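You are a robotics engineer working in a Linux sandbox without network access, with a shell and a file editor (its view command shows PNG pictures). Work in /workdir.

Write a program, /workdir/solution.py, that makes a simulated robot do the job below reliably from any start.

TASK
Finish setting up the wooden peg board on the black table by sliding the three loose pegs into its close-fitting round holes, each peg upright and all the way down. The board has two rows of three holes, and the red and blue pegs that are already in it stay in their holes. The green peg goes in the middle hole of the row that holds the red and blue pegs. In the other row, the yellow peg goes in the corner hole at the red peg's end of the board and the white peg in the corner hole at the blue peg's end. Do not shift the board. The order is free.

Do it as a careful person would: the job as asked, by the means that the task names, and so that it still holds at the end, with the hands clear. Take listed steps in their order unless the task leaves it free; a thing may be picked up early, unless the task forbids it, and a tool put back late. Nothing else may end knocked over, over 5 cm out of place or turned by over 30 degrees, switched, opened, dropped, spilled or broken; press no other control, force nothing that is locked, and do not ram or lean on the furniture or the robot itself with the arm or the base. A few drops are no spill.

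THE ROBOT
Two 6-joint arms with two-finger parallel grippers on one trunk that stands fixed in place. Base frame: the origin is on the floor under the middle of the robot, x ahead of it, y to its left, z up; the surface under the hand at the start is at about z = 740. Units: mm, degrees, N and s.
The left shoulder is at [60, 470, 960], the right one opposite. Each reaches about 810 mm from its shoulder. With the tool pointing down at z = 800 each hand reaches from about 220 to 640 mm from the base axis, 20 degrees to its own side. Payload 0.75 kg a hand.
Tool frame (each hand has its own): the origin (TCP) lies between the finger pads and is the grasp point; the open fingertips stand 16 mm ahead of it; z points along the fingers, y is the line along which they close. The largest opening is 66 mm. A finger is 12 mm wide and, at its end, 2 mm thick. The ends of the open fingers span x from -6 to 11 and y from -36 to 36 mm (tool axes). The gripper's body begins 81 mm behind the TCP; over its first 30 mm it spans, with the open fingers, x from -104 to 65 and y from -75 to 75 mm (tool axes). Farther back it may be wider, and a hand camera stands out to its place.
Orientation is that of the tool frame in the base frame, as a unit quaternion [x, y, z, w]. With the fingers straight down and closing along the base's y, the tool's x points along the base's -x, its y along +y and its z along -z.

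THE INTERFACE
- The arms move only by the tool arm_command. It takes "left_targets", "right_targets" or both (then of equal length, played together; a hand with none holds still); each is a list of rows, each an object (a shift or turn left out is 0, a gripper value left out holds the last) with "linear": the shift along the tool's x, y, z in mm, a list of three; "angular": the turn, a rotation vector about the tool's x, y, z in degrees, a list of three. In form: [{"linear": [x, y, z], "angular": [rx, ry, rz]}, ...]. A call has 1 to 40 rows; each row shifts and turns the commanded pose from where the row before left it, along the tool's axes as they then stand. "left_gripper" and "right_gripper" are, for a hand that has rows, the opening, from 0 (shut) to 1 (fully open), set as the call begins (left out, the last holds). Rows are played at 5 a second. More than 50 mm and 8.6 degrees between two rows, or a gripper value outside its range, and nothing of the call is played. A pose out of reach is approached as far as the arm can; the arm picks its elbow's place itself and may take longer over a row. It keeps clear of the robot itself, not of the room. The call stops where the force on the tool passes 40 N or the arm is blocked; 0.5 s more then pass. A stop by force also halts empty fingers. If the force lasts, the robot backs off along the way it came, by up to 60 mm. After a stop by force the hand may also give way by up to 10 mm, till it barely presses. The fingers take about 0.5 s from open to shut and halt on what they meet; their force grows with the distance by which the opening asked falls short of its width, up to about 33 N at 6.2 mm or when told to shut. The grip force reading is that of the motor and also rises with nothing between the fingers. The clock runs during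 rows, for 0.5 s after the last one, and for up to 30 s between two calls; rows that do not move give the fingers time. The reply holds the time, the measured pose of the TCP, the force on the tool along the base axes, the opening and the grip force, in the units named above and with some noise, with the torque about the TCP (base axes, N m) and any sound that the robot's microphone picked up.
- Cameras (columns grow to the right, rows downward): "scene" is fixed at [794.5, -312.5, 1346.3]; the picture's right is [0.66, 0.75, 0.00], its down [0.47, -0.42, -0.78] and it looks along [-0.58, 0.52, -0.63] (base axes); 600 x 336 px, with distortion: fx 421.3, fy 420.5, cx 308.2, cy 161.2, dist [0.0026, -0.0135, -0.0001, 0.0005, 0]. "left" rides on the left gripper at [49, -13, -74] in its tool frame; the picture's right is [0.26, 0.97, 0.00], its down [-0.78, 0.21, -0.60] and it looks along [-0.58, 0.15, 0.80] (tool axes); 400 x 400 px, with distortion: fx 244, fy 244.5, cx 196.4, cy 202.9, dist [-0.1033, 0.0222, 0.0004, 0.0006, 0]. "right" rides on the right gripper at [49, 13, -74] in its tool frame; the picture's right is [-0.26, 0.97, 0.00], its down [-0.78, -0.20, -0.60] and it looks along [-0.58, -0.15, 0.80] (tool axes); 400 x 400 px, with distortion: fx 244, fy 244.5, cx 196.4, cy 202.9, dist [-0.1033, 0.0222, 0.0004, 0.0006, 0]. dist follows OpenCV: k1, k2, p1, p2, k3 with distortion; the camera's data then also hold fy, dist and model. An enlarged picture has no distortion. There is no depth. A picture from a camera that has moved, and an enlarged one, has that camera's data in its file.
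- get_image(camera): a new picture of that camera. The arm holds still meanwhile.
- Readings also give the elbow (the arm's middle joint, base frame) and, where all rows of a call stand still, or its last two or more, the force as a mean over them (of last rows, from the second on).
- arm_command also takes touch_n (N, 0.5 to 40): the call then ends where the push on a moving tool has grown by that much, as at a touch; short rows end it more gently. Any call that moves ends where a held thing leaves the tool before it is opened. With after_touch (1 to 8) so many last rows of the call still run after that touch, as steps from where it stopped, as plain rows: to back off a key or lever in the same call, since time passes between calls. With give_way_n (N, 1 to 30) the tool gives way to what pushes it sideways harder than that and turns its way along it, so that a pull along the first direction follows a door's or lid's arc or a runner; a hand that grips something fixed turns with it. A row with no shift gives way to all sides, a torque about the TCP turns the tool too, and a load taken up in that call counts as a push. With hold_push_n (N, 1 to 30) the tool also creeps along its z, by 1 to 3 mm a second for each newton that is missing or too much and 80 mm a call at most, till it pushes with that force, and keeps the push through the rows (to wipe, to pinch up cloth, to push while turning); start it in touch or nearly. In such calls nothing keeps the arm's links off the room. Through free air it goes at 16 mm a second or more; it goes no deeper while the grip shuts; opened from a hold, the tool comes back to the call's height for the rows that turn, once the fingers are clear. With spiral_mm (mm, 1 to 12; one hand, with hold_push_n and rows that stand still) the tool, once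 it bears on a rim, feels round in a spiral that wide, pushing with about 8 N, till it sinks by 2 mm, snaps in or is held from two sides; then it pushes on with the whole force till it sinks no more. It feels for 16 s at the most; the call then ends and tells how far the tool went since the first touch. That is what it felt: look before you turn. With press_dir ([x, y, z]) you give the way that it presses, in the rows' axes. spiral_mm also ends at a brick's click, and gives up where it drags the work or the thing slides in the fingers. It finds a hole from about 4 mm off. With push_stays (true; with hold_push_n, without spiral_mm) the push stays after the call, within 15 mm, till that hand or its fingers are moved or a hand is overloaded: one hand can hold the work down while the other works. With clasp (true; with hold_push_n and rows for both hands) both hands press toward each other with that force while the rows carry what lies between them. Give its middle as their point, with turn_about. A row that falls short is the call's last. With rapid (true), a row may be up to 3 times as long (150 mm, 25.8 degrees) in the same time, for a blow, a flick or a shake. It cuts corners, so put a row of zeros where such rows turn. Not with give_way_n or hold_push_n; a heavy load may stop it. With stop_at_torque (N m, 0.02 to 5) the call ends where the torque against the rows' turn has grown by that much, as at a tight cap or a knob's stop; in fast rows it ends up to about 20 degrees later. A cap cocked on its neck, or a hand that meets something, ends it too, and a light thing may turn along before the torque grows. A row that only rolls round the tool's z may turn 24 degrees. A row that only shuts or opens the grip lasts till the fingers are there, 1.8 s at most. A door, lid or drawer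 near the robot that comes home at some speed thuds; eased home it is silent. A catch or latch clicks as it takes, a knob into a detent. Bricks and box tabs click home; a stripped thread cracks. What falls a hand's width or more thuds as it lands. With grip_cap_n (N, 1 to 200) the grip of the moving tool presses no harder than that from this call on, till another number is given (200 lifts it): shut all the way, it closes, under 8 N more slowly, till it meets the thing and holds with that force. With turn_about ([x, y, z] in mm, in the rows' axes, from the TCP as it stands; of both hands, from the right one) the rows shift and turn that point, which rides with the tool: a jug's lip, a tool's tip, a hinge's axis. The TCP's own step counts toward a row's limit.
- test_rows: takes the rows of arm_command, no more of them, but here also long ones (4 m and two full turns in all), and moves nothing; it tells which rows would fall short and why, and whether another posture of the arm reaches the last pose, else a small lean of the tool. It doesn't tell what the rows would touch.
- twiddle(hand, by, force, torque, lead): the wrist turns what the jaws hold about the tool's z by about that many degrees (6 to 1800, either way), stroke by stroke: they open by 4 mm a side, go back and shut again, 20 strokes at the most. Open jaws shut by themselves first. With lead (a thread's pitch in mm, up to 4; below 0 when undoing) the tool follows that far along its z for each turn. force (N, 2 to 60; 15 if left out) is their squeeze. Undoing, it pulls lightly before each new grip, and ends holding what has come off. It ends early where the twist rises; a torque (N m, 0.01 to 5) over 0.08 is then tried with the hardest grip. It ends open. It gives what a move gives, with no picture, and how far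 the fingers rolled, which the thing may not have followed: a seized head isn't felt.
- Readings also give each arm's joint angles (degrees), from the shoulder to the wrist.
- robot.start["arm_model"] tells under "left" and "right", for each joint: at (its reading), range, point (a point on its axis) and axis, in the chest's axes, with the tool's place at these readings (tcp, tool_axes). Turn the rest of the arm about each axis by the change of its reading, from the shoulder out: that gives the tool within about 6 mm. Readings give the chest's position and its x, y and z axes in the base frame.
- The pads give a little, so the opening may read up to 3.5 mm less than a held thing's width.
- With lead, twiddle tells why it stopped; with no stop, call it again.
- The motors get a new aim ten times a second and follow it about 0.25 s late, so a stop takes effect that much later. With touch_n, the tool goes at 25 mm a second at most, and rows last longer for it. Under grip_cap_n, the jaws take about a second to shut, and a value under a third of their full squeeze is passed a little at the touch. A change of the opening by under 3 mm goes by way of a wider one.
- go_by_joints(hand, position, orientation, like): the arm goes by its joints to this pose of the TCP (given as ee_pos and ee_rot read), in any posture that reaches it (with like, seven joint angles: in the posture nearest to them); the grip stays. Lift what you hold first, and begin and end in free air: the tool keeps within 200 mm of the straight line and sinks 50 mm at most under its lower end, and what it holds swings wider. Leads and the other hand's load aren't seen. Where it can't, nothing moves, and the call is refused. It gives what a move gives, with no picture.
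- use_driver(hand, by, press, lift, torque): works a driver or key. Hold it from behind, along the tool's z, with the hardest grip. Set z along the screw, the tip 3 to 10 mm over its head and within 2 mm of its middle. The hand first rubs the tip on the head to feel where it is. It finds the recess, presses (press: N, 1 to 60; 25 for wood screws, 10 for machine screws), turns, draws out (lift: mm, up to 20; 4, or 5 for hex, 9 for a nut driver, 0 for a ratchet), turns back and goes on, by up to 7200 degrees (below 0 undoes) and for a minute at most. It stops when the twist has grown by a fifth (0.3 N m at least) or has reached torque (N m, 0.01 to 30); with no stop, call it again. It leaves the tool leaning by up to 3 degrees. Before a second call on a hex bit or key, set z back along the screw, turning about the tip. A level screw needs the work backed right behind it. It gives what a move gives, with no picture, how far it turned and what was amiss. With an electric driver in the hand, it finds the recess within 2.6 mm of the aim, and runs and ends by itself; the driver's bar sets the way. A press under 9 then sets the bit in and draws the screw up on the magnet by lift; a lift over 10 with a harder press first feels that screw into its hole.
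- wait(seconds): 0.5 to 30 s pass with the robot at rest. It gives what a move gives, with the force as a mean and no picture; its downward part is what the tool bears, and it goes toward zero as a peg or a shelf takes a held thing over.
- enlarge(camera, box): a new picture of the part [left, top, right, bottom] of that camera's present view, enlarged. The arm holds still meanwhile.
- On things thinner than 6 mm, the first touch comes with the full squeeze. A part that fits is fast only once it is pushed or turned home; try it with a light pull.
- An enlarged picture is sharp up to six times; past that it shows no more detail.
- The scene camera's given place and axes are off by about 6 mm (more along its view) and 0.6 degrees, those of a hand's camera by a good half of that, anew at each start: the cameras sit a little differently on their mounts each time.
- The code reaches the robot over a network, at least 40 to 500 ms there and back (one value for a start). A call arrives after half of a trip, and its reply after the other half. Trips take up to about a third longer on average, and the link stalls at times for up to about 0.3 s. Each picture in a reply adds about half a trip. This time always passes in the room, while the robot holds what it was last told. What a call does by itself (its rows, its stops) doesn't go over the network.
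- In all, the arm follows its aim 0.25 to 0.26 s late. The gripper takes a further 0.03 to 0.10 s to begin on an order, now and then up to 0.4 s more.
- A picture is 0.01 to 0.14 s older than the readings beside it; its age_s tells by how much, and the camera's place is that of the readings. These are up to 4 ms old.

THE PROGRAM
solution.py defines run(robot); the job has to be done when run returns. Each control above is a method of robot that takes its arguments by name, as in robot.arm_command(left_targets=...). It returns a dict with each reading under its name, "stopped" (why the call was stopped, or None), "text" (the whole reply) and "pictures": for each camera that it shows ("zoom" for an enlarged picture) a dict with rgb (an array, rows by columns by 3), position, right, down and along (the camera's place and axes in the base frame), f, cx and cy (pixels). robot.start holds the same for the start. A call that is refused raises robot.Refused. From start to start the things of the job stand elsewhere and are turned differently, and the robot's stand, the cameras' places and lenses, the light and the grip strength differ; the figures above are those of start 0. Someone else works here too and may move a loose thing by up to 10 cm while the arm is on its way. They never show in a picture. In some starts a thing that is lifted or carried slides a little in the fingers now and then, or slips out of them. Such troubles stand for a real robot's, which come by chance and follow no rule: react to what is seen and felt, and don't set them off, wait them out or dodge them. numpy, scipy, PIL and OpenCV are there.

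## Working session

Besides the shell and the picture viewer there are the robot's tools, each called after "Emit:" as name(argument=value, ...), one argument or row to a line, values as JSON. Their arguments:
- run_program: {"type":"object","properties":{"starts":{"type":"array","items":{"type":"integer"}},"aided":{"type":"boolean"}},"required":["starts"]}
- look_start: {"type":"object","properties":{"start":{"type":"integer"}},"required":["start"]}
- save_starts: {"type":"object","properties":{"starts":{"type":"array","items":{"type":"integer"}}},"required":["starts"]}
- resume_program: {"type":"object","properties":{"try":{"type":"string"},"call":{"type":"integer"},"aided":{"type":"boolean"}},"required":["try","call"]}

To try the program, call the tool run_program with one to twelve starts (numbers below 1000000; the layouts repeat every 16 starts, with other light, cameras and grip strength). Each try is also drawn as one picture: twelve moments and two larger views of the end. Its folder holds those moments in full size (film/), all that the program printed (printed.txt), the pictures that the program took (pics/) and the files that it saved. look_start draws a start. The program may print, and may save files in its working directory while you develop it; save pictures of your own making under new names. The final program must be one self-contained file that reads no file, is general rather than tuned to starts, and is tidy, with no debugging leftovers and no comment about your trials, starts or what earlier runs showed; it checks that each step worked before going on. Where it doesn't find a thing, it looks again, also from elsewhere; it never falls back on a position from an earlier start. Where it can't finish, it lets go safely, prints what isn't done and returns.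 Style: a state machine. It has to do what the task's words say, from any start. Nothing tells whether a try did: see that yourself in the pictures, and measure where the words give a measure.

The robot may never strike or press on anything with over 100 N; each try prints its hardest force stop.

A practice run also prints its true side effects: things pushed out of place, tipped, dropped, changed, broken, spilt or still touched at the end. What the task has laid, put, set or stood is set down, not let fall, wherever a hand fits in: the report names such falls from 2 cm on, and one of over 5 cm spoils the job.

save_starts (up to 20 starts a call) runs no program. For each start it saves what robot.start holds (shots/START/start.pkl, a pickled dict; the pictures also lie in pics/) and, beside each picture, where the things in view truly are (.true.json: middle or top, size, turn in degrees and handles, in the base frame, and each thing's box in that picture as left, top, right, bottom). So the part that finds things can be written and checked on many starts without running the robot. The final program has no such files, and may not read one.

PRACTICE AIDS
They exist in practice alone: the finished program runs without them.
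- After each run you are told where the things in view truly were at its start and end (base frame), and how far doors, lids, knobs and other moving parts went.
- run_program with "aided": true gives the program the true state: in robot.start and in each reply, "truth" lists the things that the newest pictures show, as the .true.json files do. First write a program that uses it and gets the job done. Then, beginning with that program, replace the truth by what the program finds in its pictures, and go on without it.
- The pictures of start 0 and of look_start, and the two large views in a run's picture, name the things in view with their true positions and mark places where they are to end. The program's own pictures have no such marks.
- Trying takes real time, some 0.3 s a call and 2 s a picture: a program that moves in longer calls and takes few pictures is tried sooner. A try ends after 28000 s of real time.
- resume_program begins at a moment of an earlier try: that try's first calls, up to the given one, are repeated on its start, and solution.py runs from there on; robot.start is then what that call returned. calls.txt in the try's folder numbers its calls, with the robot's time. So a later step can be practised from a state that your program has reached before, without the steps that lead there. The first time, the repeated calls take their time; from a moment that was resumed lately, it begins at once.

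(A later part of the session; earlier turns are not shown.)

View /workdir/dev/hands.png

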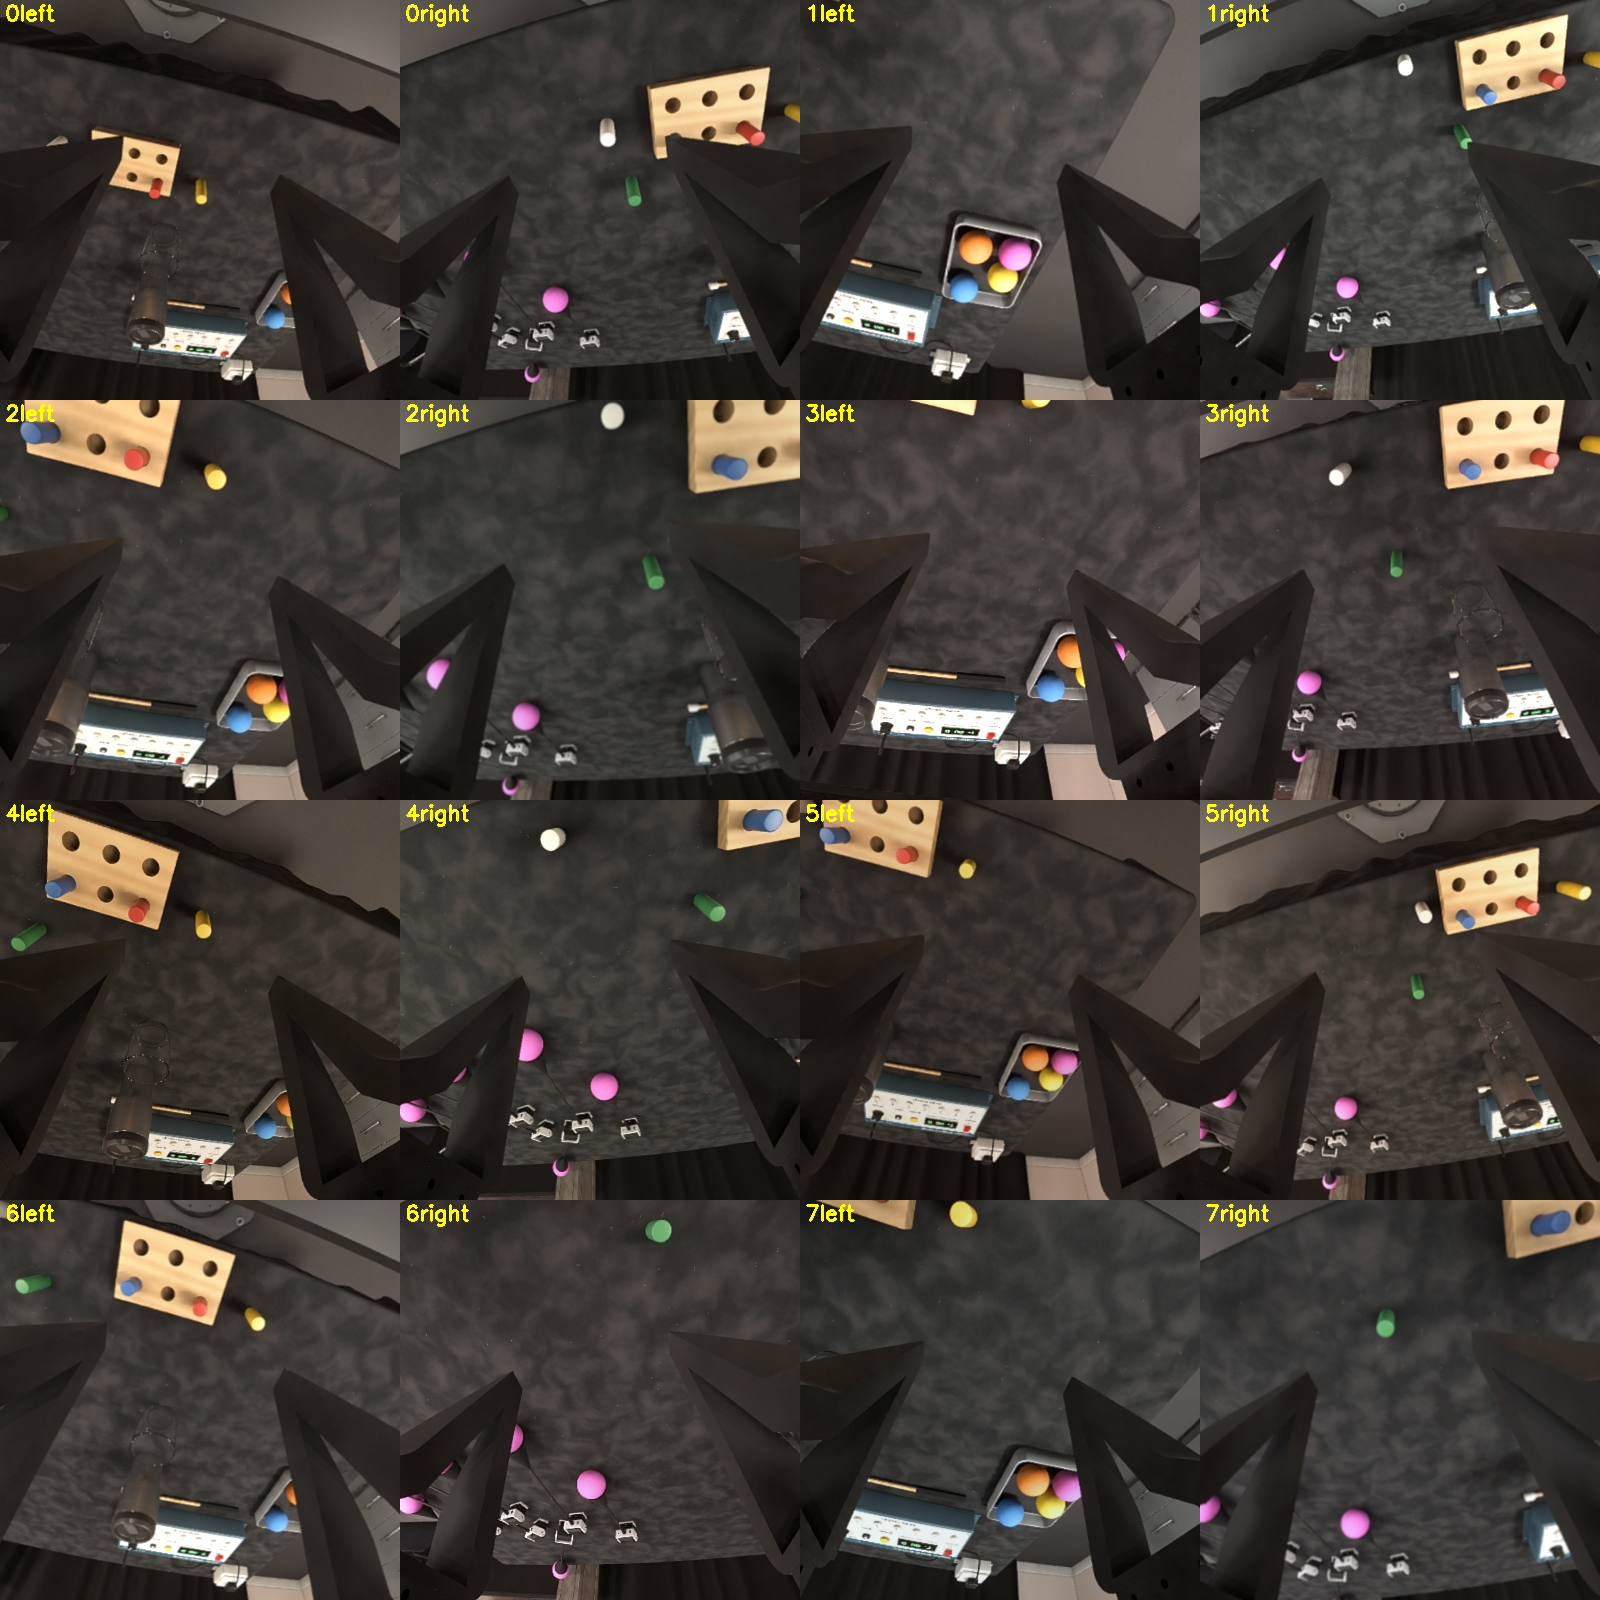

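```bash
cd /workdir; cat > dev/exp_base.py <<'EOF'
import numpy as np, pickle, time
from scipy.spatial.transform import Rotation as Rot
SH={'left':np.array([60,470,960.]),'right':np.array([60,-470,960.])}
def tool_rot(az,tilt):
    a,t=np.radians(az),np.radians(tilt)
    u=np.array([np.cos(a),np.sin(a),0]);e=np.array([0,0,1.])
    z=np.sin(t)*u-np.cos(t)*e; x=-np.cos(t)*u-np.sin(t)*e
    return np.column_stack([x,np.cross(z,x),z])
def azim(h,p):
    d=np.array(p)-SH[h]; return np.degrees(np.arctan2(d[1],d[0]))
class E:
    def __init__(s,robot):
        s.r=robot; s.last=robot.start; s.log=[]
        s.cmd={h:s.pose(h) for h in SH}
    def pose(s,h):
        return np.array(s.last[h+'_ee_pos'],float),Rot.from_quat(s.last[h+'_ee_rot']).as_matrix()
    def rec(s,tag,rep):
        if 'left_ee_pos' in rep: s.last=rep
        s.log.append((tag,{k:v for k,v in rep.items()},{h:(s.cmd[h][0].copy(),s.cmd[h][1].copy()) for h in SH}))
        return rep
    def rows(s,h,p,R,step=30,astep=6):
        p0,R0=s.cmd[h]; rv=Rot.from_matrix(R0.T@R).as_rotvec()
        n=max(1,int(np.ceil(max(np.linalg.norm(p-p0)/step,np.degrees(np.linalg.norm(rv))/astep))))
        rows=[];Rc=R0
        for i in range(n):
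            rows.append({'linear':(Rc.T@(p-p0)/n).tolist(),'angular':np.degrees(rv/n).tolist()})
            Rc=Rc@Rot.from_rotvec(rv/n).as_matrix()
        return rows
    def move(s,h,p,R=None,step=30,still=0,tag='move',quiet=False,**kw):
        p=np.array(p,float); R=s.cmd[h][1] if R is None else R
        rows=s.rows(h,p,R,step)+[{'linear':[0,0,0]}]*still
        s.cmd[h]=(p,R); t=time.time()
        rep=s.rec(tag,s.r.arm_command(**{h+'_targets':rows},**kw))
        if not quiet: s.show(h,tag)
        return rep
    def show(s,h,tag):
        pm,Rm=s.pose(h); p,R=s.cmd[h]; rep=s.last
        print(tag,h,'t',rep['t'],'cmd',p.round(1),'meas',pm,'err',(pm-p).round(1),'rot',np.degrees(Rot.from_matrix(Rm@R.T).as_rotvec()).round(2),'F',rep[h+'_ft_force'],'w',rep[h+'_grip_width'],rep[h+'_grasp_force'],rep['stopped'],list(rep.get('pictures',{})))
    def pic(s,c,tag='pic'):
        return s.rec(tag,s.r.get_image(camera=c))
    def zoom(s,c,box,tag='zoom'):
        return s.rec(tag,s.r.enlarge(camera=c,box=box))
    def save(s):
        pickle.dump(s.log,open('log.pkl','wb'))
EOF
cat > dev/exp1.py <<'EOF'
def run(robot):
    e=E(robot)
    r=e.move('left',[250,330,1000],tool_rot(-30,0)); print(r['text'])
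    h='right'
    g=np.array([518,-67,790.]); R=tool_rot(azim(h,g),25)
    e.move(h,g+[0,0,110],R,still=2)
    r=e.pic(h,'peg110'); print(r['text'], r.keys())
    e.move(h,g+[0,0,50],R,still=2); e.pic(h,'peg50')
    r=e.zoom(h,[100,0,300,200],'peg50z'); print(r['text'], {k:(v if k!='rgb' else v.shape) for k,v in r['pictures']['zoom'].items()})
    r=e.zoom(h,[0,0,400,400],'peg50z2'); print({k:(v if k!='rgb' else v.shape) for k,v in r['pictures']['zoom'].items()})
    r=e.zoom('scene',[200,100,450,336],'scenez'); print({k:(v if k!='rgb' else v.shape) for k,v in r['pictures']['zoom'].items()})
    e.move(h,g+[0,0,110],R)
    g=np.array([448,50,850.]); R=tool_rot(azim(h,g),25)
    e.move(h,g+[0,0,50],R,still=2); e.pic(h,'hole100')
    e.move(h,g,R,still=2,right_gripper=0.3); e.pic(h,'hole50'); e.pic('scene','hole50s')
    p=g.copy()
    for ax in range(3):
        for d in [1]*6+[-1]*12+[1]*6:
            p[ax]+=d
            e.move(h,p,tag=f'step{ax}')
    e.rec('wait',robot.wait(seconds=3)); e.show(h,'wait')
    e.save()
EOF
cat dev/exp_base.py dev/exp1.py > solution.py
```

```text
(no output)
```

Emit:
run_program(
  starts=[0],
  aided=true,
)

```text
start 0: the program ran to its end; ended at 90 s after 87 calls; force stops 0; side effects: none; picture: runs/002_start0/film.png
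truly, at the start (base frame, mm): wooden peg middle [518.0, -67.0, 770.0], turned -159.0 degrees; back middle hole top [448.0, 50.0, 746.0], turned -90.0 degrees; wooden peg middle [444.0, 180.0, 770.0], turned -90.0 degrees; front left hole top [400.0, 98.0, 746.0], turned -90.0 degrees; wooden peg middle [416.0, -88.0, 770.0], turned 5.0 degrees; front right hole top [400.0, 2.0, 746.0], turned -90.0 degrees; wooden peg middle [448.0, 2.0, 776.0], turned -90.0 degrees; peg board middle [424.0, 50.0, 753.0], turned -90.0 degrees; wooden peg middle [448.0, 98.0, 776.0], turned -90.0 degrees; tumbler middle [595.0, 130.0, 786.0], turned -90.0 degrees
truly, at the end (base frame, mm): wooden peg middle [518.0, -67.0, 770.0], turned -159.0 degrees; back middle hole top [448.0, 50.0, 746.0], turned -90.0 degrees; wooden peg middle [444.0, 180.0, 770.0], turned -90.0 degrees; front left hole top [400.0, 98.0, 746.0], turned -90.0 degrees; wooden peg middle [416.0, -88.0, 770.0], turned 5.0 degrees; front right hole top [400.0, 2.0, 746.0], turned -90.0 degrees; wooden peg middle [448.0, 2.0, 776.0], turned -90.0 degrees; wooden peg middle [448.0, 98.0, 776.0], turned -90.0 degrees; peg board middle [424.0, 50.0, 753.0], turned -90.0 degrees; tumbler middle [595.0, 130.0, 786.0], turned -90.0 degrees; travel mug middle [730.0, 130.0, 816.0], turned -60.0 degrees; lid middle [730.0, 130.0, 900.0], turned -60.0 degrees
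truly, parts that move: second target rod turns from 0 (shut) to 8 (open) degrees: 0 at the start, 0 to 0 on the way, 0 at the end; first target rod turns from 0 (shut) to 8 (open) degrees: -0 at the start, -0 to -0 on the way, -0 at the end
. 853.] meas [447.   47.5 844.2] err [-1.  -2.5 -8.8] rot [-1.09  0.8   0.17] F [7.2, 8.8, -1.3] w 19.8 0.0 None []
step2 right t 72.1 cmd [448.  50. 852.] meas [447.2  47.8 844.4] err [-0.8 -2.2 -7.6] rot [-0.94  0.75  0.18] F [9.1, 11.2, -0.4] w 19.8 0.0 None []
step2 right t 73.1 cmd [448.  50. 851.] meas [447.5  48.  844.6] err [-0.5 -2.  -6.4] rot [-0.89  0.65  0.17] F [4.6, 6.4, 0.6] w 19.8 0.2 None []
step2 right t 74.1 cmd [448.  50. 850.] meas [447.5  48.  844.7] err [-0.5 -2.  -5.3] rot [-0.89  0.65  0.17] F [-1.5, -1.9, -0.6] w 19.8 0.0 None []
step2 right t 75.0 cmd [448.  50. 849.] meas [447.7  48.2 844.8] err [-0.3 -1.8 -4.2] rot [-0.82  0.56  0.06] F [-0.6, -1.2, 1.5] w 19.8 0.1 None []
step2 right t 76.0 cmd [448.  50. 848.] meas [447.8  48.4 845. ] err [-0.2 -1.6 -3. ] rot [-0.67  0.51  0.07] F [-3.9, -4.6, 0.0] w 19.8 0.0 None []
step2 right t 77.0 cmd [448.  50. 847.] meas [447.7  48.7 845.2] err [-0.3 -1.3 -1.8] rot [-0.62  0.41  0.06] F [-4.4, -6.8, 1.7] w 19.8 0.1 None []
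step2 right t 78.0 cmd [448.  50. 846.] meas [448.3  49.6 845.6] err [ 0.3 -0.4 -0.4] rot [-0.46  0.34  0.12] F [6.3, 8.3, 2.3] w 19.8 0.0 None []
step2 right t 79.0 cmd [448.  50. 845.] meas [448.4  49.8 845.5] err [ 0.4 -0.2  0.5] rot [-0.46  0.34  0.12] F [7.8, 10.1, 2.6] w 19.8 0.1 None []
step2 right t 79.9 cmd [448.  50. 844.] meas [447.9  48.8 842.8] err [-0.1 -1.2 -1.2] rot [-0.46  0.34  0.12] F [9.4, 11.9, 2.0] w 19.8 0.0 None []
step2 right t 80.9 cmd [448.  50. 845.] meas [447.8  48.7 842.6] err [-0.2 -1.3 -2.4] rot [-0.46  0.34  0.12] F [8.4, 9.7, 1.9] w 19.8 0.0 None []
step2 right t 81.9 cmd [448.  50. 846.] meas [447.5  48.5 842.4] err [-0.5 -1.5 -3.6] rot [-0.6   0.42 -0.04] F [-7.6, -12.0, -1.9] w 19.8 0.0 None []
step2 right t 82.9 cmd [448.  50. 847.] meas [447.5  48.6 842.6] err [-0.5 -1.4 -4.4] rot [-0.61  0.39  0.11] F [-8.0, -11.7, -2.8] w 19.8 0.0 None []
step2 right t 83.9 cmd [448.  50. 848.] meas [447.3  48.6 842.7] err [-0.7 -1.4 -5.3] rot [-0.67  0.51  0.07] F [-5.2, -7.3, -1.9] w 19.8 0.1 None []
step2 right t 84.8 cmd [448.  50. 849.] meas [446.9  48.2 842.6] err [-1.1 -1.8 -6.4] rot [-0.84  0.55  0.16] F [-4.9, -6.9, -2.7] w 19.8 0.0 None []
step2 right t 85.8 cmd [448.  50. 850.] meas [447.   48.3 842.9] err [-1.  -1.7 -7.1] rot [-0.67  0.51  0.07] F [-3.8, -7.2, -2.6] w 19.8 0.1 None []
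wait right t 89.6 cmd [448.  50. 850.] meas [447.1  48.6 843.6] err [-0.9 -1.4 -6.4] rot [-0.67  0.51  0.07] F [-0.1, -0.4, -2.3] w 19.8 0.0 None []
```

```bash
cd /workdir; ls -R runs/002_start0 | head -60; cat runs/002_start0/printed.txt | cut -c1-260
```

```text
runs/002_start0:
calls.txt
film
film.png
log.pkl
pics
printed.txt
solution.py

runs/002_start0/film:
00_0s.png
01_5s.png
02_15s.png
03_20s.png
04_32s.png
05_38s.png
06_50s.png
07_56s.png
08_67s.png
09_73s.png
10_85s.png
11_90s.png

runs/002_start0/pics:
000_left.json
000_left.png
000_right.json
000_right.png
000_scene.json
000_scene.png
004_right.json
004_right.png
006_right.json
006_right.png
007_zoom.json
007_zoom.png
008_zoom.json
008_zoom.png
009_zoom.json
009_zoom.png
013_right.json
013_right.png
015_right.json
015_right.png
016_scene.json
016_scene.png
move left t 2.3 cmd [ 250.  330. 1000.] meas [249.5 326.4 999.9] err [-0.5 -3.6 -0.1] rot [-0.02  0.36 -0.02] F [7.8, -7.7, 4.6] w 65.9 0.0 None []
t: 2.3
left_ee_pos: [249.5, 326.4, 999.9]
left_ee_rot: [0.259, 0.966, -0.001, -0.003]
left_ft_force: [7.8, -7.7, 4.6]
left_ft_torque: [0.23, 0.25, -0.01]
left_grip_width: 65.9
left_grasp_force: 0.0
left_joint angles: [36.9, -21.6, 0.0, 123.3, 0.2, 78.6, 6.8]
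left_elbow: [15.3, 505.9, 1262.1]
right_ee_pos: [343.8, -84.2, 1016.6]
right_ee_rot: [-0.001, 1.0, -0.005, -0.004]
right_ft_force: [0.9, 1.7, 0.9]
right_ft_torque: [0.02, 0.1, 0.0]
right_grip_width: 65.9
right_grasp_force: 0.1
right_joint angles: [53.6, 25.2, 0.0, 62.8, 0.0, 92.7, 53.5]
right_elbow: [167.8, -324.4, 1203.7]
left joints allow a turn about the tool's z of: [180.0, -160.0]
chest position: [0.1, -0.0, 960.0]
chest axes: [[1.0, 0.0, 0.0], [0.0, 1.0, 0.0], [0.0, 0.0, 1.0]]
move right t 5.3 cmd [518. -67. 900.] meas [515.6 -67.1 903. ] err [-2.4 -0.1  3. ] rot [-0.07  0.29  0.15] F [-16.1, -12.6, 0.5] w 65.9 0.0 None []
taken dict_keys(['stopped', 'text', 'taken', 'truth', 'pictures'])
move right t 7.2 cmd [518. -67. 840.] meas [520.1 -65.1 849.4] err [2.1 1.9 9.4] rot [ 0.45 -0.4   0.11] F [3.5, 3.4, 4.9] w 65.9 0.0 None []
1.83 times; it has an f, cx and cy of its own {'position': array([ 454.6, -106.2,  895.2]), 'right': array([-0.4686,  0.8763,  0.1122]), 'down': array([0.4681, 0.1385, 0.8728]), 'along': array([ 0.7492,  0.4615, -0.4751]), 'f': 447.5, 'cx': 193.0, 'cy': 405.1,
{'position': array([ 454.6, -106.2,  895.1]), 'right': array([-0.4686,  0.8763,  0.1122]), 'down': array([0.4681, 0.1384, 0.8728]), 'along': array([ 0.7492,  0.4615, -0.4751]), 'f': 216.5, 'cx': 196.7, 'cy': 203.3, 'age_s': 0.02, 'rgb': (400, 400, 3)}
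{'position': array([ 794.5, -312.5, 1346.3]), 'right': array([0.6641, 0.7476, 0.    ]), 'down': array([ 0.4705, -0.418 , -0.7771]), 'along': array([-0.581 ,  0.5161, -0.6294]), 'f': 591.1, 'cx': 276.4, 'cy': 85.9, 'age_s': 0.095, 'rgb': (332, 600, 3)}
move right t 10.0 cmd [518. -67. 900.] meas [514.1 -69.9 878. ] err [ -3.9  -2.9 -22. ] rot [-1.25  1.69  0.3 ] F [-2.3, -1.3, -7.2] w 65.9 0.0 None []
move right t 12.2 cmd [448.  50. 900.] meas [448.2  50.9 903.7] err [0.2 0.9 3.7] rot [0.06 0.1  0.04] F [-16.8, -24.4, -3.8] w 65.9 0.0 None []
move right t 14.2 cmd [448.  50. 850.] meas [449.8  52.1 859.6] err [1.8 2.1 9.6] rot [ 0.37 -0.27  0.07] F [4.1, 3.8, 5.8] w 19.8 0.0 None []
step0 right t 16.0 cmd [449.  50. 850.] meas [449.5  52.1 858.9] err [0.5 2.1 8.9] rot [ 0.22 -0.22  0.06] F [2.2, 2.2, 5.1] w 19.8 0.0 None []
step0 right t 17.0 cmd [450.  50. 850.] meas [449.1  51.6 856. ] err [-0.9  1.6  6. ] rot [-0.04  0.05  0.02] F [-9.4, -11.7, 1.9] w 19.8 0.0 None []
step0 right t 18.0 cmd [451.  50. 850.] meas [450.1  50.6 854.8] err [-0.9  0.6  4.8] rot [-0.15 -0.03  0.15] F [-13.5, -16.6, 1.0] w 19.8 0.0 None []
step0 right t 19.0 cmd [452.  50. 850.] meas [450.8  51.2 854.1] err [-1.2  1.2  4.1] rot [-0.08 -0.12  0.04] F [-17.0, -22.4, -0.5] w 19.8 0.0 None []
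step0 right t 19.9 cmd [453.  50. 850.] meas [452.2  51.3 854.4] err [-0.8  1.3  4.4] rot [-0.15 -0.03  0.15] F [-17.0, -21.5, 0.1] w 19.8 0.0 None []
step0 right t 20.9 cmd [454.  50. 850.] meas [453.9  50.9 853.5] err [-0.1  0.9  3.5] rot [-0.14 -0.   -0.  ] F [-17.8, -22.3, -0.3] w 19.8 0.0 None []
step0 right t 21.9 cmd [453.  50. 850.] meas [454.   50.9 853.5] err [1.  0.9 3.5] rot [-0.14 -0.   -0.  ] F [0.7, 0.9, 2.7] w 19.8 0.1 None []
step0 right t 22.9 cmd [452.  50. 850.] meas [453.2  50.  850.9] err [1.2 0.  0.9] rot [-0.34  0.15 -0.  ] F [7.6, 10.4, 3.4] w 19.8 0.1 None []
step0 right t 23.9 cmd [451.  50. 850.] meas [452.8  49.4 849.7] err [ 1.8 -0.6 -0.3] rot [-0.5   0.22 -0.06] F [8.1, 12.7, 2.5] w 19.8 0.1 None []
step0 right t 24.9 cmd [450.  50. 850.] meas [451.9  49.1 847.5] err [ 1.9 -0.9 -2.5] rot [-0.55  0.32 -0.05] F [10.7, 13.4, 1.6] w 19.8 0.1 None []
step0 right t 25.9 cmd [449.  50. 850.] meas [451.1  49.6 847.5] err [ 2.1 -0.4 -2.5] rot [-0.6   0.42 -0.04] F [5.0, 3.9, 0.0] w 19.8 0.1 None []
step0 right t 26.8 cmd [448.  50. 850.] meas [450.   49.1 844.6] err [ 2.  -0.9 -5.4] rot [-0.67  0.51  0.07] F [10.9, 13.8, 1.4] w 19.8 0.1 None []
step0 right t 27.8 cmd [447.  50. 850.] meas [449.   48.7 843. ] err [ 2.  -1.3 -7. ] rot [-0.82  0.56  0.06] F [12.0, 16.8, 0.8] w 19.8 0.0 None []
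step0 right t 28.8 cmd [446.  50. 850.] meas [447.   48.7 840.6] err [ 1.  -1.3 -9.4] rot [-0.92  0.76  0.08] F [13.9, 18.0, -0.1] w 19.8 0.0 None []
step0 right t 29.8 cmd [445.  50. 850.] meas [445.6  47.2 836.7] err [  0.6  -2.8 -13.3] rot [-1.28  0.98  0.02] F [15.2, 21.3, -1.6] w 19.8 0.0 None []
step0 right t 30.8 cmd [444.  50. 850.] meas [444.3  48.  836.4] err [  0.3  -2.  -13.6] rot [-1.28  0.98  0.02] F [13.1, 17.0, -2.2] w 19.8 0.1 None []
step0 right t 31.7 cmd [443.  50. 850.] meas [442.3  47.5 834.3] err [ -0.7  -2.5 -15.7] rot [-1.51  1.12  0.12] F [17.9, 21.5, -3.5] w 19.8 0.0 None []
step0 right t 32.7 cmd [442.  50. 850.] meas [440.7  47.5 832.4] err [ -1.3  -2.5 -17.6] rot [-1.72  1.29  0.07] F [18.1, 23.3, -3.1] w 19.8 0.1 None []
step0 right t 33.7 cmd [443.  50. 850.] meas [440.6  47.5 832.5] err [ -2.4  -2.5 -17.5] rot [-1.56  1.22  0.13] F [7.1, 9.6, -4.2] w 19.8 0.0 None []
step0 right t 34.7 cmd [444.  50. 850.] meas [440.6  47.6 832.9] err [ -3.4  -2.4 -17.1] rot [-1.56  1.22  0.13] F [-4.4, -6.2, -5.0] w 19.8 0.1 None []
step0 right t 35.7 cmd [445.  50. 850.] meas [442.4  47.  833.7] err [ -2.6  -3.  -16.3] rot [-1.61  1.07  0.1 ] F [-4.3, -5.8, -5.2] w 19.8 0.0 None []
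step0 right t 36.6 cmd [446.  50. 850.] meas [442.6  47.1 834.2] err [ -3.4  -2.9 -15.8] rot [-1.46  1.02  0.11] F [-3.5, -3.2, -6.4] w 19.8 0.2 None []
step0 right t 37.6 cmd [447.  50. 850.] meas [444.   47.7 836.7] err [ -3.   -2.3 -13.3] rot [-1.26  0.87  0.11] F [-8.2, -9.8, -5.3] w 19.8 0.1 None []
step0 right t 38.6 cmd [448.  50. 850.] meas [445.7  47.7 838.6] err [ -2.3  -2.3 -11.4] rot [-1.04  0.7   0.16] F [-9.2, -11.8, -4.5] w 19.8 0.1 None []
step1 right t 39.6 cmd [448.  51. 850.] meas [447.1  48.7 842. ] err [-0.9 -2.3 -8. ] rot [-0.82  0.56  0.06] F [-10.8, -15.2, -2.9] w 19.8 0.0 None []
step1 right t 40.6 cmd [448.  52. 850.] meas [447.3  48.9 842.4] err [-0.7 -3.1 -7.6] rot [-0.82  0.56  0.06] F [-9.4, -13.4, -2.6] w 19.8 0.0 None []
step1 right t 41.6 cmd [448.  53. 850.] meas [448.5  51.8 849. ] err [ 0.5 -1.2 -1. ] rot [-0.31  0.29  0.13] F [-13.9, -18.8, -1.2] w 19.8 0.1 None []
step1 right t 42.5 cmd [448.  54. 850.] meas [448.4  52.6 850.9] err [ 0.4 -1.4  0.9] rot [-0.31  0.29  0.13] F [-14.2, -20.1, -0.4] w 19.8 0.0 None []
step1 right t 43.6 cmd [448.  55. 850.] meas [447.8  53.7 852.3] err [-0.2 -1.3  2.3] rot [-0.26  0.19  0.12] F [-15.5, -21.9, 0.0] w 19.8 0.1 None []
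step1 right t 44.6 cmd [448.  56. 850.] meas [448.5  54.6 854.8] err [ 0.5 -1.4  4.8] rot [-0.05  0.02  0.17] F [-17.9, -23.8, -0.3] w 19.8 0.0 None []
step1 right t 45.6 cmd [448.  55. 850.] meas [448.5  54.7 854.8] err [ 0.5 -0.3  4.8] rot [-0.05  0.02  0.17] F [-13.8, -19.4, -0.3] w 19.8 0.0 None []
step1 right t 46.6 cmd [448.  54. 850.] meas [448.6  54.8 854.8] err [0.6 0.8 4.8] rot [-0.05  0.02  0.17] F [1.5, 2.4, 3.1] w 19.8 0.0 None []
step1 right t 47.6 cmd [448.  53. 850.] meas [447.3  53.3 849.7] err [-0.7  0.3 -0.3] rot [-0.31  0.29  0.13] F [7.1, 12.3, 3.9] w 19.8 0.0 None []
step1 right t 48.5 cmd [448.  52. 850.] meas [447.   52.8 848.4] err [-1.   0.8 -1.6] rot [-0.41  0.24  0.11] F [8.1, 11.1, 2.5] w 19.8 0.1 None []
step1 right t 49.5 cmd [448.  51. 850.] meas [447.4  51.  846. ] err [-0.6  0.  -4. ] rot [-0.61  0.39  0.11] F [10.5, 13.9, 2.3] w 19.8 0.1 None []
step1 right t 50.5 cmd [448.  50. 850.] meas [446.6  49.2 841.7] err [-1.4 -0.8 -8.3] rot [-0.99  0.6   0.15] F [12.1, 17.0, 0.4] w 19.8 0.0 None []
step1 right t 51.5 cmd [448.  49. 850.] meas [446.9  48.7 841.3] err [-1.1 -0.3 -8.7] rot [-0.99  0.6   0.15] F [-0.9, -0.3, -1.8] w 19.8 0.0 None []
step1 right t 52.5 cmd [448.  48. 850.] meas [447.   48.2 840.8] err [-1.   0.2 -9.2] rot [-0.99  0.6   0.15] F [13.2, 17.7, -0.2] w 19.8 0.1 None []
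step1 right t 53.5 cmd [448.  47. 850.] meas [446.5  46.5 837.3] err [ -1.5  -0.5 -12.7] rot [-1.26  0.87  0.11] F [13.8, 19.6, -0.9] w 19.8 0.0 None []
step1 right t 54.5 cmd [448.  46. 850.] meas [446.8  46.1 837.2] err [ -1.2   0.1 -12.8] rot [-1.26  0.87  0.11] F [14.0, 19.3, -1.3] w 19.8 0.0 None []
step1 right t 55.5 cmd [448.  45. 850.] meas [446.1  44.6 834. ] err [ -1.9  -0.4 -16. ] rot [-1.46  1.02  0.11] F [15.7, 22.3, -2.8] w 19.8 0.0 None []
step1 right t 56.4 cmd [448.  44. 850.] meas [446.   42.3 830.5] err [ -2.   -1.7 -19.5] rot [-1.75  1.15 -0.06] F [17.6, 24.0, -3.8] w 19.8 0.0 None []
step1 right t 57.4 cmd [448.  45. 850.] meas [446.   42.2 830.6] err [ -2.   -2.8 -19.4] rot [-1.6   1.1  -0.05] F [7.1, 9.9, -5.5] w 19.8 0.2 None []
step1 right t 58.4 cmd [448.  46. 850.] meas [446.1  42.2 831. ] err [ -1.9  -3.8 -19. ] rot [-1.6   1.1  -0.05] F [5.9, 9.4, -4.8] w 19.8 0.0 None []
step1 right t 59.4 cmd [448.  47. 850.] meas [446.2  42.5 832.6] err [ -1.8  -4.5 -17.4] rot [-1.6   1.1  -0.05] F [-4.8, -5.6, -5.0] w 19.8 0.1 None []
step1 right t 60.4 cmd [448.  48. 850.] meas [446.8  43.3 834.2] err [ -1.2  -4.7 -15.8] rot [-1.54  1.   -0.06] F [-5.6, -8.1, -6.1] w 19.8 0.0 None []
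step1 right t 61.3 cmd [448.  49. 850.] meas [447.   45.4 837.6] err [ -1.   -3.6 -12.4] rot [-1.23  0.88  0.01] F [-7.8, -10.4, -4.7] w 19.8 0.0 None []
step1 right t 62.3 cmd [448.  50. 850.] meas [447.3  47.3 840.8] err [-0.7 -2.7 -9.2] rot [-1.03  0.73  0.01] F [-9.7, -14.1, -3.7] w 19.8 0.1 None []
step2 right t 63.3 cmd [448.  50. 851.] meas [447.6  47.9 842.7] err [-0.4 -2.1 -8.3] rot [-0.82  0.56  0.06] F [-6.2, -9.0, -3.3] w 19.8 0.0 None []
step2 right t 64.3 cmd [448.  50. 852.] meas [447.4  47.9 842.9] err [-0.6 -2.1 -9.1] rot [-0.87  0.66  0.07] F [-9.2, -13.0, -2.3] w 19.8 0.1 None []
step2 right t 65.2 cmd [448.  50. 853.] meas [447.3  47.9 843.1] err [-0.7 -2.1 -9.9] rot [-0.87  0.66  0.07] F [-6.2, -8.6, -3.6] w 19.8 0.1 None []
step2 right t 66.2 cmd [448.  50. 854.] meas [447.1  47.8 843.2] err [ -0.9  -2.2 -10.8] rot [-0.94  0.75  0.18] F [-7.1, -9.5, -2.5] w 19.8 0.1 None []
step2 right t 67.2 cmd [448.  50. 855.] meas [447.   47.7 843.4] err [ -1.   -2.3 -11.6] rot [-1.09  0.8   0.17] F [-3.7, -3.2, -4.0] w 19.8 0.1 None []
step2 right t 68.2 cmd [448.  50. 856.] meas [446.8  47.5 843.6] err [ -1.2  -2.5 -12.4] rot [-1.09  0.8   0.17] F [-3.5, -4.3, -4.8] w 19.8 0.1 None []
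step2 right t 69.2 cmd [448.  50. 855.] meas [446.9  47.4 844. ] err [ -1.1  -2.6 -11. ] rot [-1.09  0.8   0.17] F [4.9, 8.4, -2.2] w 19.8 0.1 None []
step2 right t 70.2 cmd [448.  50. 854.] meas [447.   47.4 844.1] err [-1.  -2.6 -9.9] rot [-1.09  0.8   0.17] F [7.6, 7.9, -1.8] w 19.8 0.1 None []
step2 right t 71.1 cmd [448.  50. 853.] meas [447.   47.5 844.2] err [-1.  -2.5 -8.8] rot [-1.09  0.8   0.17] F [7.2, 8.8, -1.3] w 19.8 0.0 None []
step2 right t 72.1 cmd [448.  50. 852.] meas [447.2  47.8 844.4] err [-0.8 -2.2 -7.6] rot [-0.94  0.75  0.18] F [9.1, 11.2, -0.4] w 19.8 0.0 None []
step2 right t 73.1 cmd [448.  50. 851.] meas [447.5  48.  844.6] err [-0.5 -2.  -6.4] rot [-0.89  0.65  0.17] F [4.6, 6.4, 0.6] w 19.8 0.2 None []
step2 right t 74.1 cmd [448.  50. 850.] meas [447.5  48.  844.7] err [-0.5 -2.  -5.3] rot [-0.89  0.65  0.17] F [-1.5, -1.9, -0.6] w 19.8 0.0 None []
step2 right t 75.0 cmd [448.  50. 849.] meas [447.7  48.2 844.8] err [-0.3 -1.8 -4.2] rot [-0.82  0.56  0.06] F [-0.6, -1.2, 1.5] w 19.8 0.1 None []
step2 right t 76.0 cmd [448.  50. 848.] meas [447.8  48.4 845. ] err [-0.2 -1.6 -3. ] rot [-0.67  0.51  0.07] F [-3.9, -4.6, 0.0] w 19.8 0.0 None []
step2 right t 77.0 cmd [448.  50. 847.] meas [447.7  48.7 845.2] err [-0.3 -1.3 -1.8] rot [-0.62  0.41  0.06] F [-4.4, -6.8, 1.7] w 19.8 0.1 None []
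step2 right t 78.0 cmd [448.  50. 846.] meas [448.3  49.6 845.6] err [ 0.3 -0.4 -0.4] rot [-0.46  0.34  0.12] F [6.3, 8.3, 2.3] w 19.8 0.0 None []
step2 right t 79.0 cmd [448.  50. 845.] meas [448.4  49.8 845.5] err [ 0.4 -0.2  0.5] rot [-0.46  0.34  0.12] F [7.8, 10.1, 2.6] w 19.8 0.1 None []
step2 right t 79.9 cmd [448.  50. 844.] meas [447.9  48.8 842.8] err [-0.1 -1.2 -1.2] rot [-0.46  0.34  0.12] F [9.4, 11.9, 2.0] w 19.8 0.0 None []
step2 right t 80.9 cmd [448.  50. 845.] meas [447.8  48.7 842.6] err [-0.2 -1.3 -2.4] rot [-0.46  0.34  0.12] F [8.4, 9.7, 1.9] w 19.8 0.0 None []
step2 right t 81.9 cmd [448.  50. 846.] meas [447.5  48.5 842.4] err [-0.5 -1.5 -3.6] rot [-0.6   0.42 -0.04] F [-7.6, -12.0, -1.9] w 19.8 0.0 None []
step2 right t 82.9 cmd [448.  50. 847.] meas [447.5  48.6 842.6] err [-0.5 -1.4 -4.4] rot [-0.61  0.39  0.11] F [-8.0, -11.7, -2.8] w 19.8 0.0 None []
step2 right t 83.9 cmd [448.  50. 848.] meas [447.3  48.6 842.7] err [-0.7 -1.4 -5.3] rot [-0.67  0.51  0.07] F [-5.2, -7.3, -1.9] w 19.8 0.1 None []
step2 right t 84.8 cmd [448.  50. 849.] meas [446.9  48.2 842.6] err [-1.1 -1.8 -6.4] rot [-0.84  0.55  0.16] F [-4.9, -6.9, -2.7] w 19.8 0.0 None []
step2 right t 85.8 cmd [448.  50. 850.] meas [447.   48.3 842.9] err [-1.  -1.7 -7.1] rot [-0.67  0.51  0.07] F [-3.8, -7.2, -2.6] w 19.8 0.1 None []
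wait right t 89.6 cmd [448.  50. 850.] meas [447.1  48.6 843.6] err [-0.9 -1.4 -6.4] rot [-0.67  0.51  0.07] F [-0.1, -0.4, -2.3] w 19.8 0.0 None []
```

View /workdir/runs/002_start0/film.png

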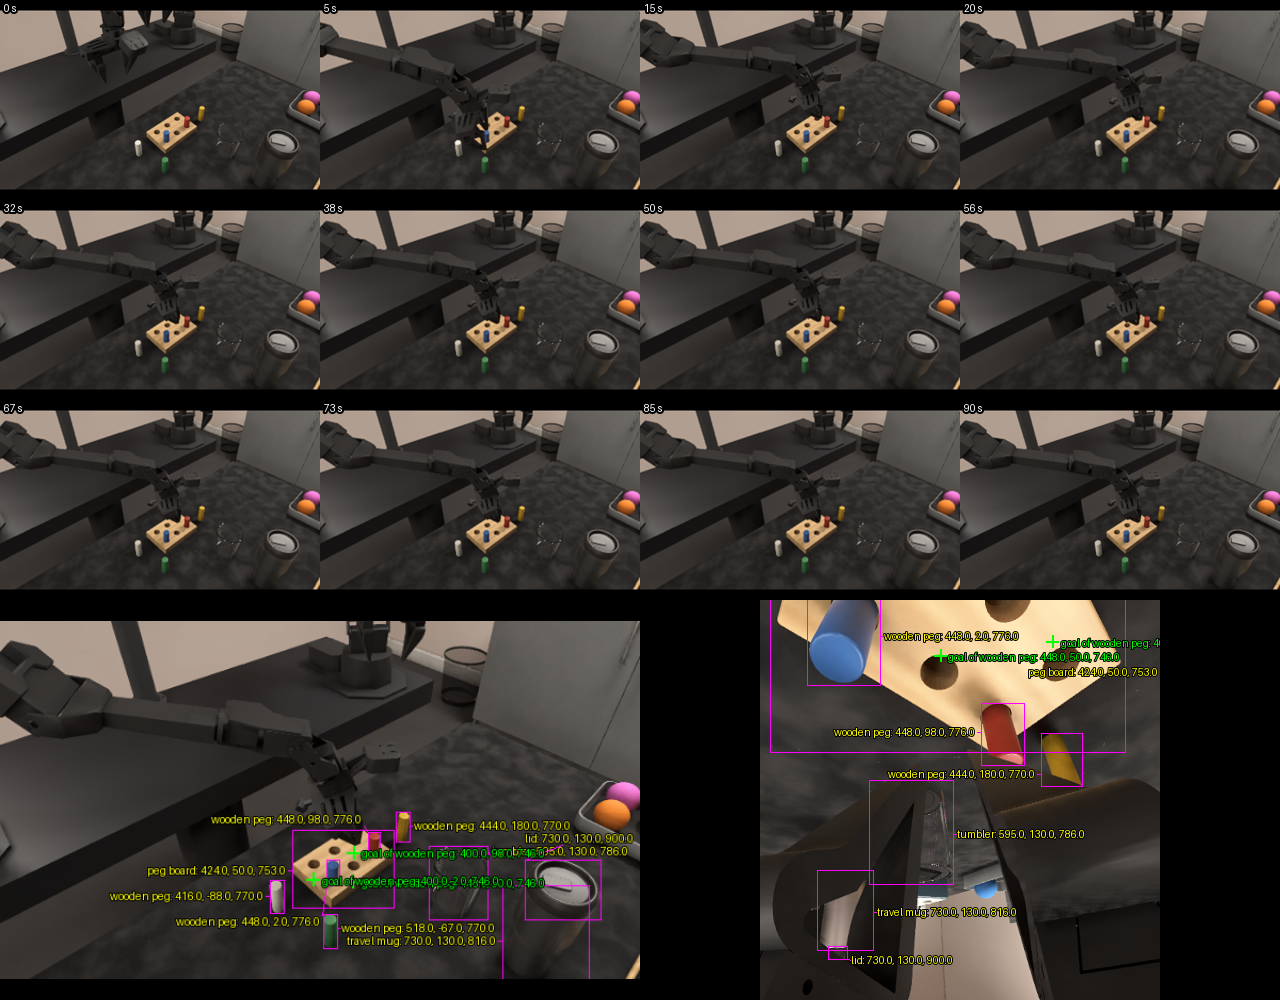

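```bash
cd /workdir; cat > dev/kin.py <<'EOF'
import numpy as np
from scipy.spatial.transform import Rotation as Rot
J=[0,1,3,4,5,6]
class Kin:
    def __init__(s,start,h):
        m=start['arm_model'][h]; c=np.array(start['chest position'],float); A=np.array(start['chest axes'],float).T
        s.at=np.array(m['at'])[J]; s.pt=(np.array(m['point'])@A.T+c)[J]; ax=(np.array(m['axis'])@A.T)[J]; s.ax=ax/np.linalg.norm(ax,axis=1)[:,None]
        s.p0=A@np.array(m['tcp'])+c; s.R0=Rot.from_matrix(A@np.array(m['tool_axes']).T).as_matrix()
    def fk(s,q,jac=False):
        R=np.eye(3);t=np.zeros(3);ax=[];pt=[]
        for i in range(6):
            ax.append(R@s.ax[i]);pt.append(R@s.pt[i]+t)
            Ri=Rot.from_rotvec(s.ax[i]*np.radians(q[i]-s.at[i])).as_matrix()
            t=R@(s.pt[i]-Ri@s.pt[i])+t;R=R@Ri
        p=R@s.p0+t;Rt=R@s.R0
        if not jac: return p,Rt
        ax=np.array(ax);pt=np.array(pt)
        return p,Rt,np.vstack([np.cross(ax,p-pt).T*np.pi/180,ax.T])
    def ik(s,p,R,q):
        q=np.array(q,float)
        for _ in range(40):
            pp,RR,Jc=s.fk(q,True)
            e=np.r_[p-pp,np.degrees(Rot.from_matrix(R@RR.T).as_rotvec())]
            if np.abs(e).max()<1e-4:break
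            d=np.linalg.solve(Jc.T@Jc+1e-3*np.eye(6),Jc.T@e)
            q+=d*min(1,15/np.abs(d).max())
        return q
EOF
cat > dev/an1.py <<'EOF'
import pickle,sys,numpy as np
sys.path.insert(0,'dev')
from kin import *
np.set_printoptions(suppress=True,linewidth=200,precision=2)
st=pickle.load(open('shots/0/start.pkl','rb'));k=Kin(st,'right')
L=pickle.load(open('runs/002_start0/log.pkl','rb'))
import matplotlib; matplotlib.use('Agg'); import matplotlib.pyplot as plt
Q=[];C=[]
for tag,r,cmd in L:
    if 'right_ee_pos' not in r: continue
    q=np.array(r['right_joint angles'])[J]
    p,R=k.fk(q)
    qc=k.ik(*cmd['right'],q)
    qm=k.ik(np.array(r['right_ee_pos']),Rot.from_quat(r['right_ee_rot']).as_matrix(),q)
    if len(Q)<9: print(tag,q,'fk err',p-r['right_ee_pos'],'q-qc',q-qc,qm-q)
    Q.append(q);C.append(qc)
Q=np.array(Q)[6:];C=np.array(C)[6:]
f,a=plt.subplots(6,1,figsize=(12,12))
for i in range(6): a[i].plot(C[:,i],'.-');a[i].plot(Q[:,i],'.-');a[i].grid()
plt.tight_layout();plt.savefig('dev/a.png')
EOF
python3 dev/an1.py; python3 -c "
import cv2,numpy as np
ims=[cv2.imread(f'runs/002_start0/pics/{n}.png') for n in ['004_right','006_right','007_zoom','008_zoom','013_right','015_right']]
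cv2.imwrite('dev/b.png',np.vstack([np.hstack(ims[:3]),np.hstack(ims[3:])]))"
```

```text
Traceback (most recent call last):
  File "/workdir/dev/an1.py", line 7, in <module>
    import matplotlib; matplotlib.use('Agg'); import matplotlib.pyplot as plt
    ^^^^^^^^^^^^^^^^^
ModuleNotFoundError: No module named 'matplotlib'
```

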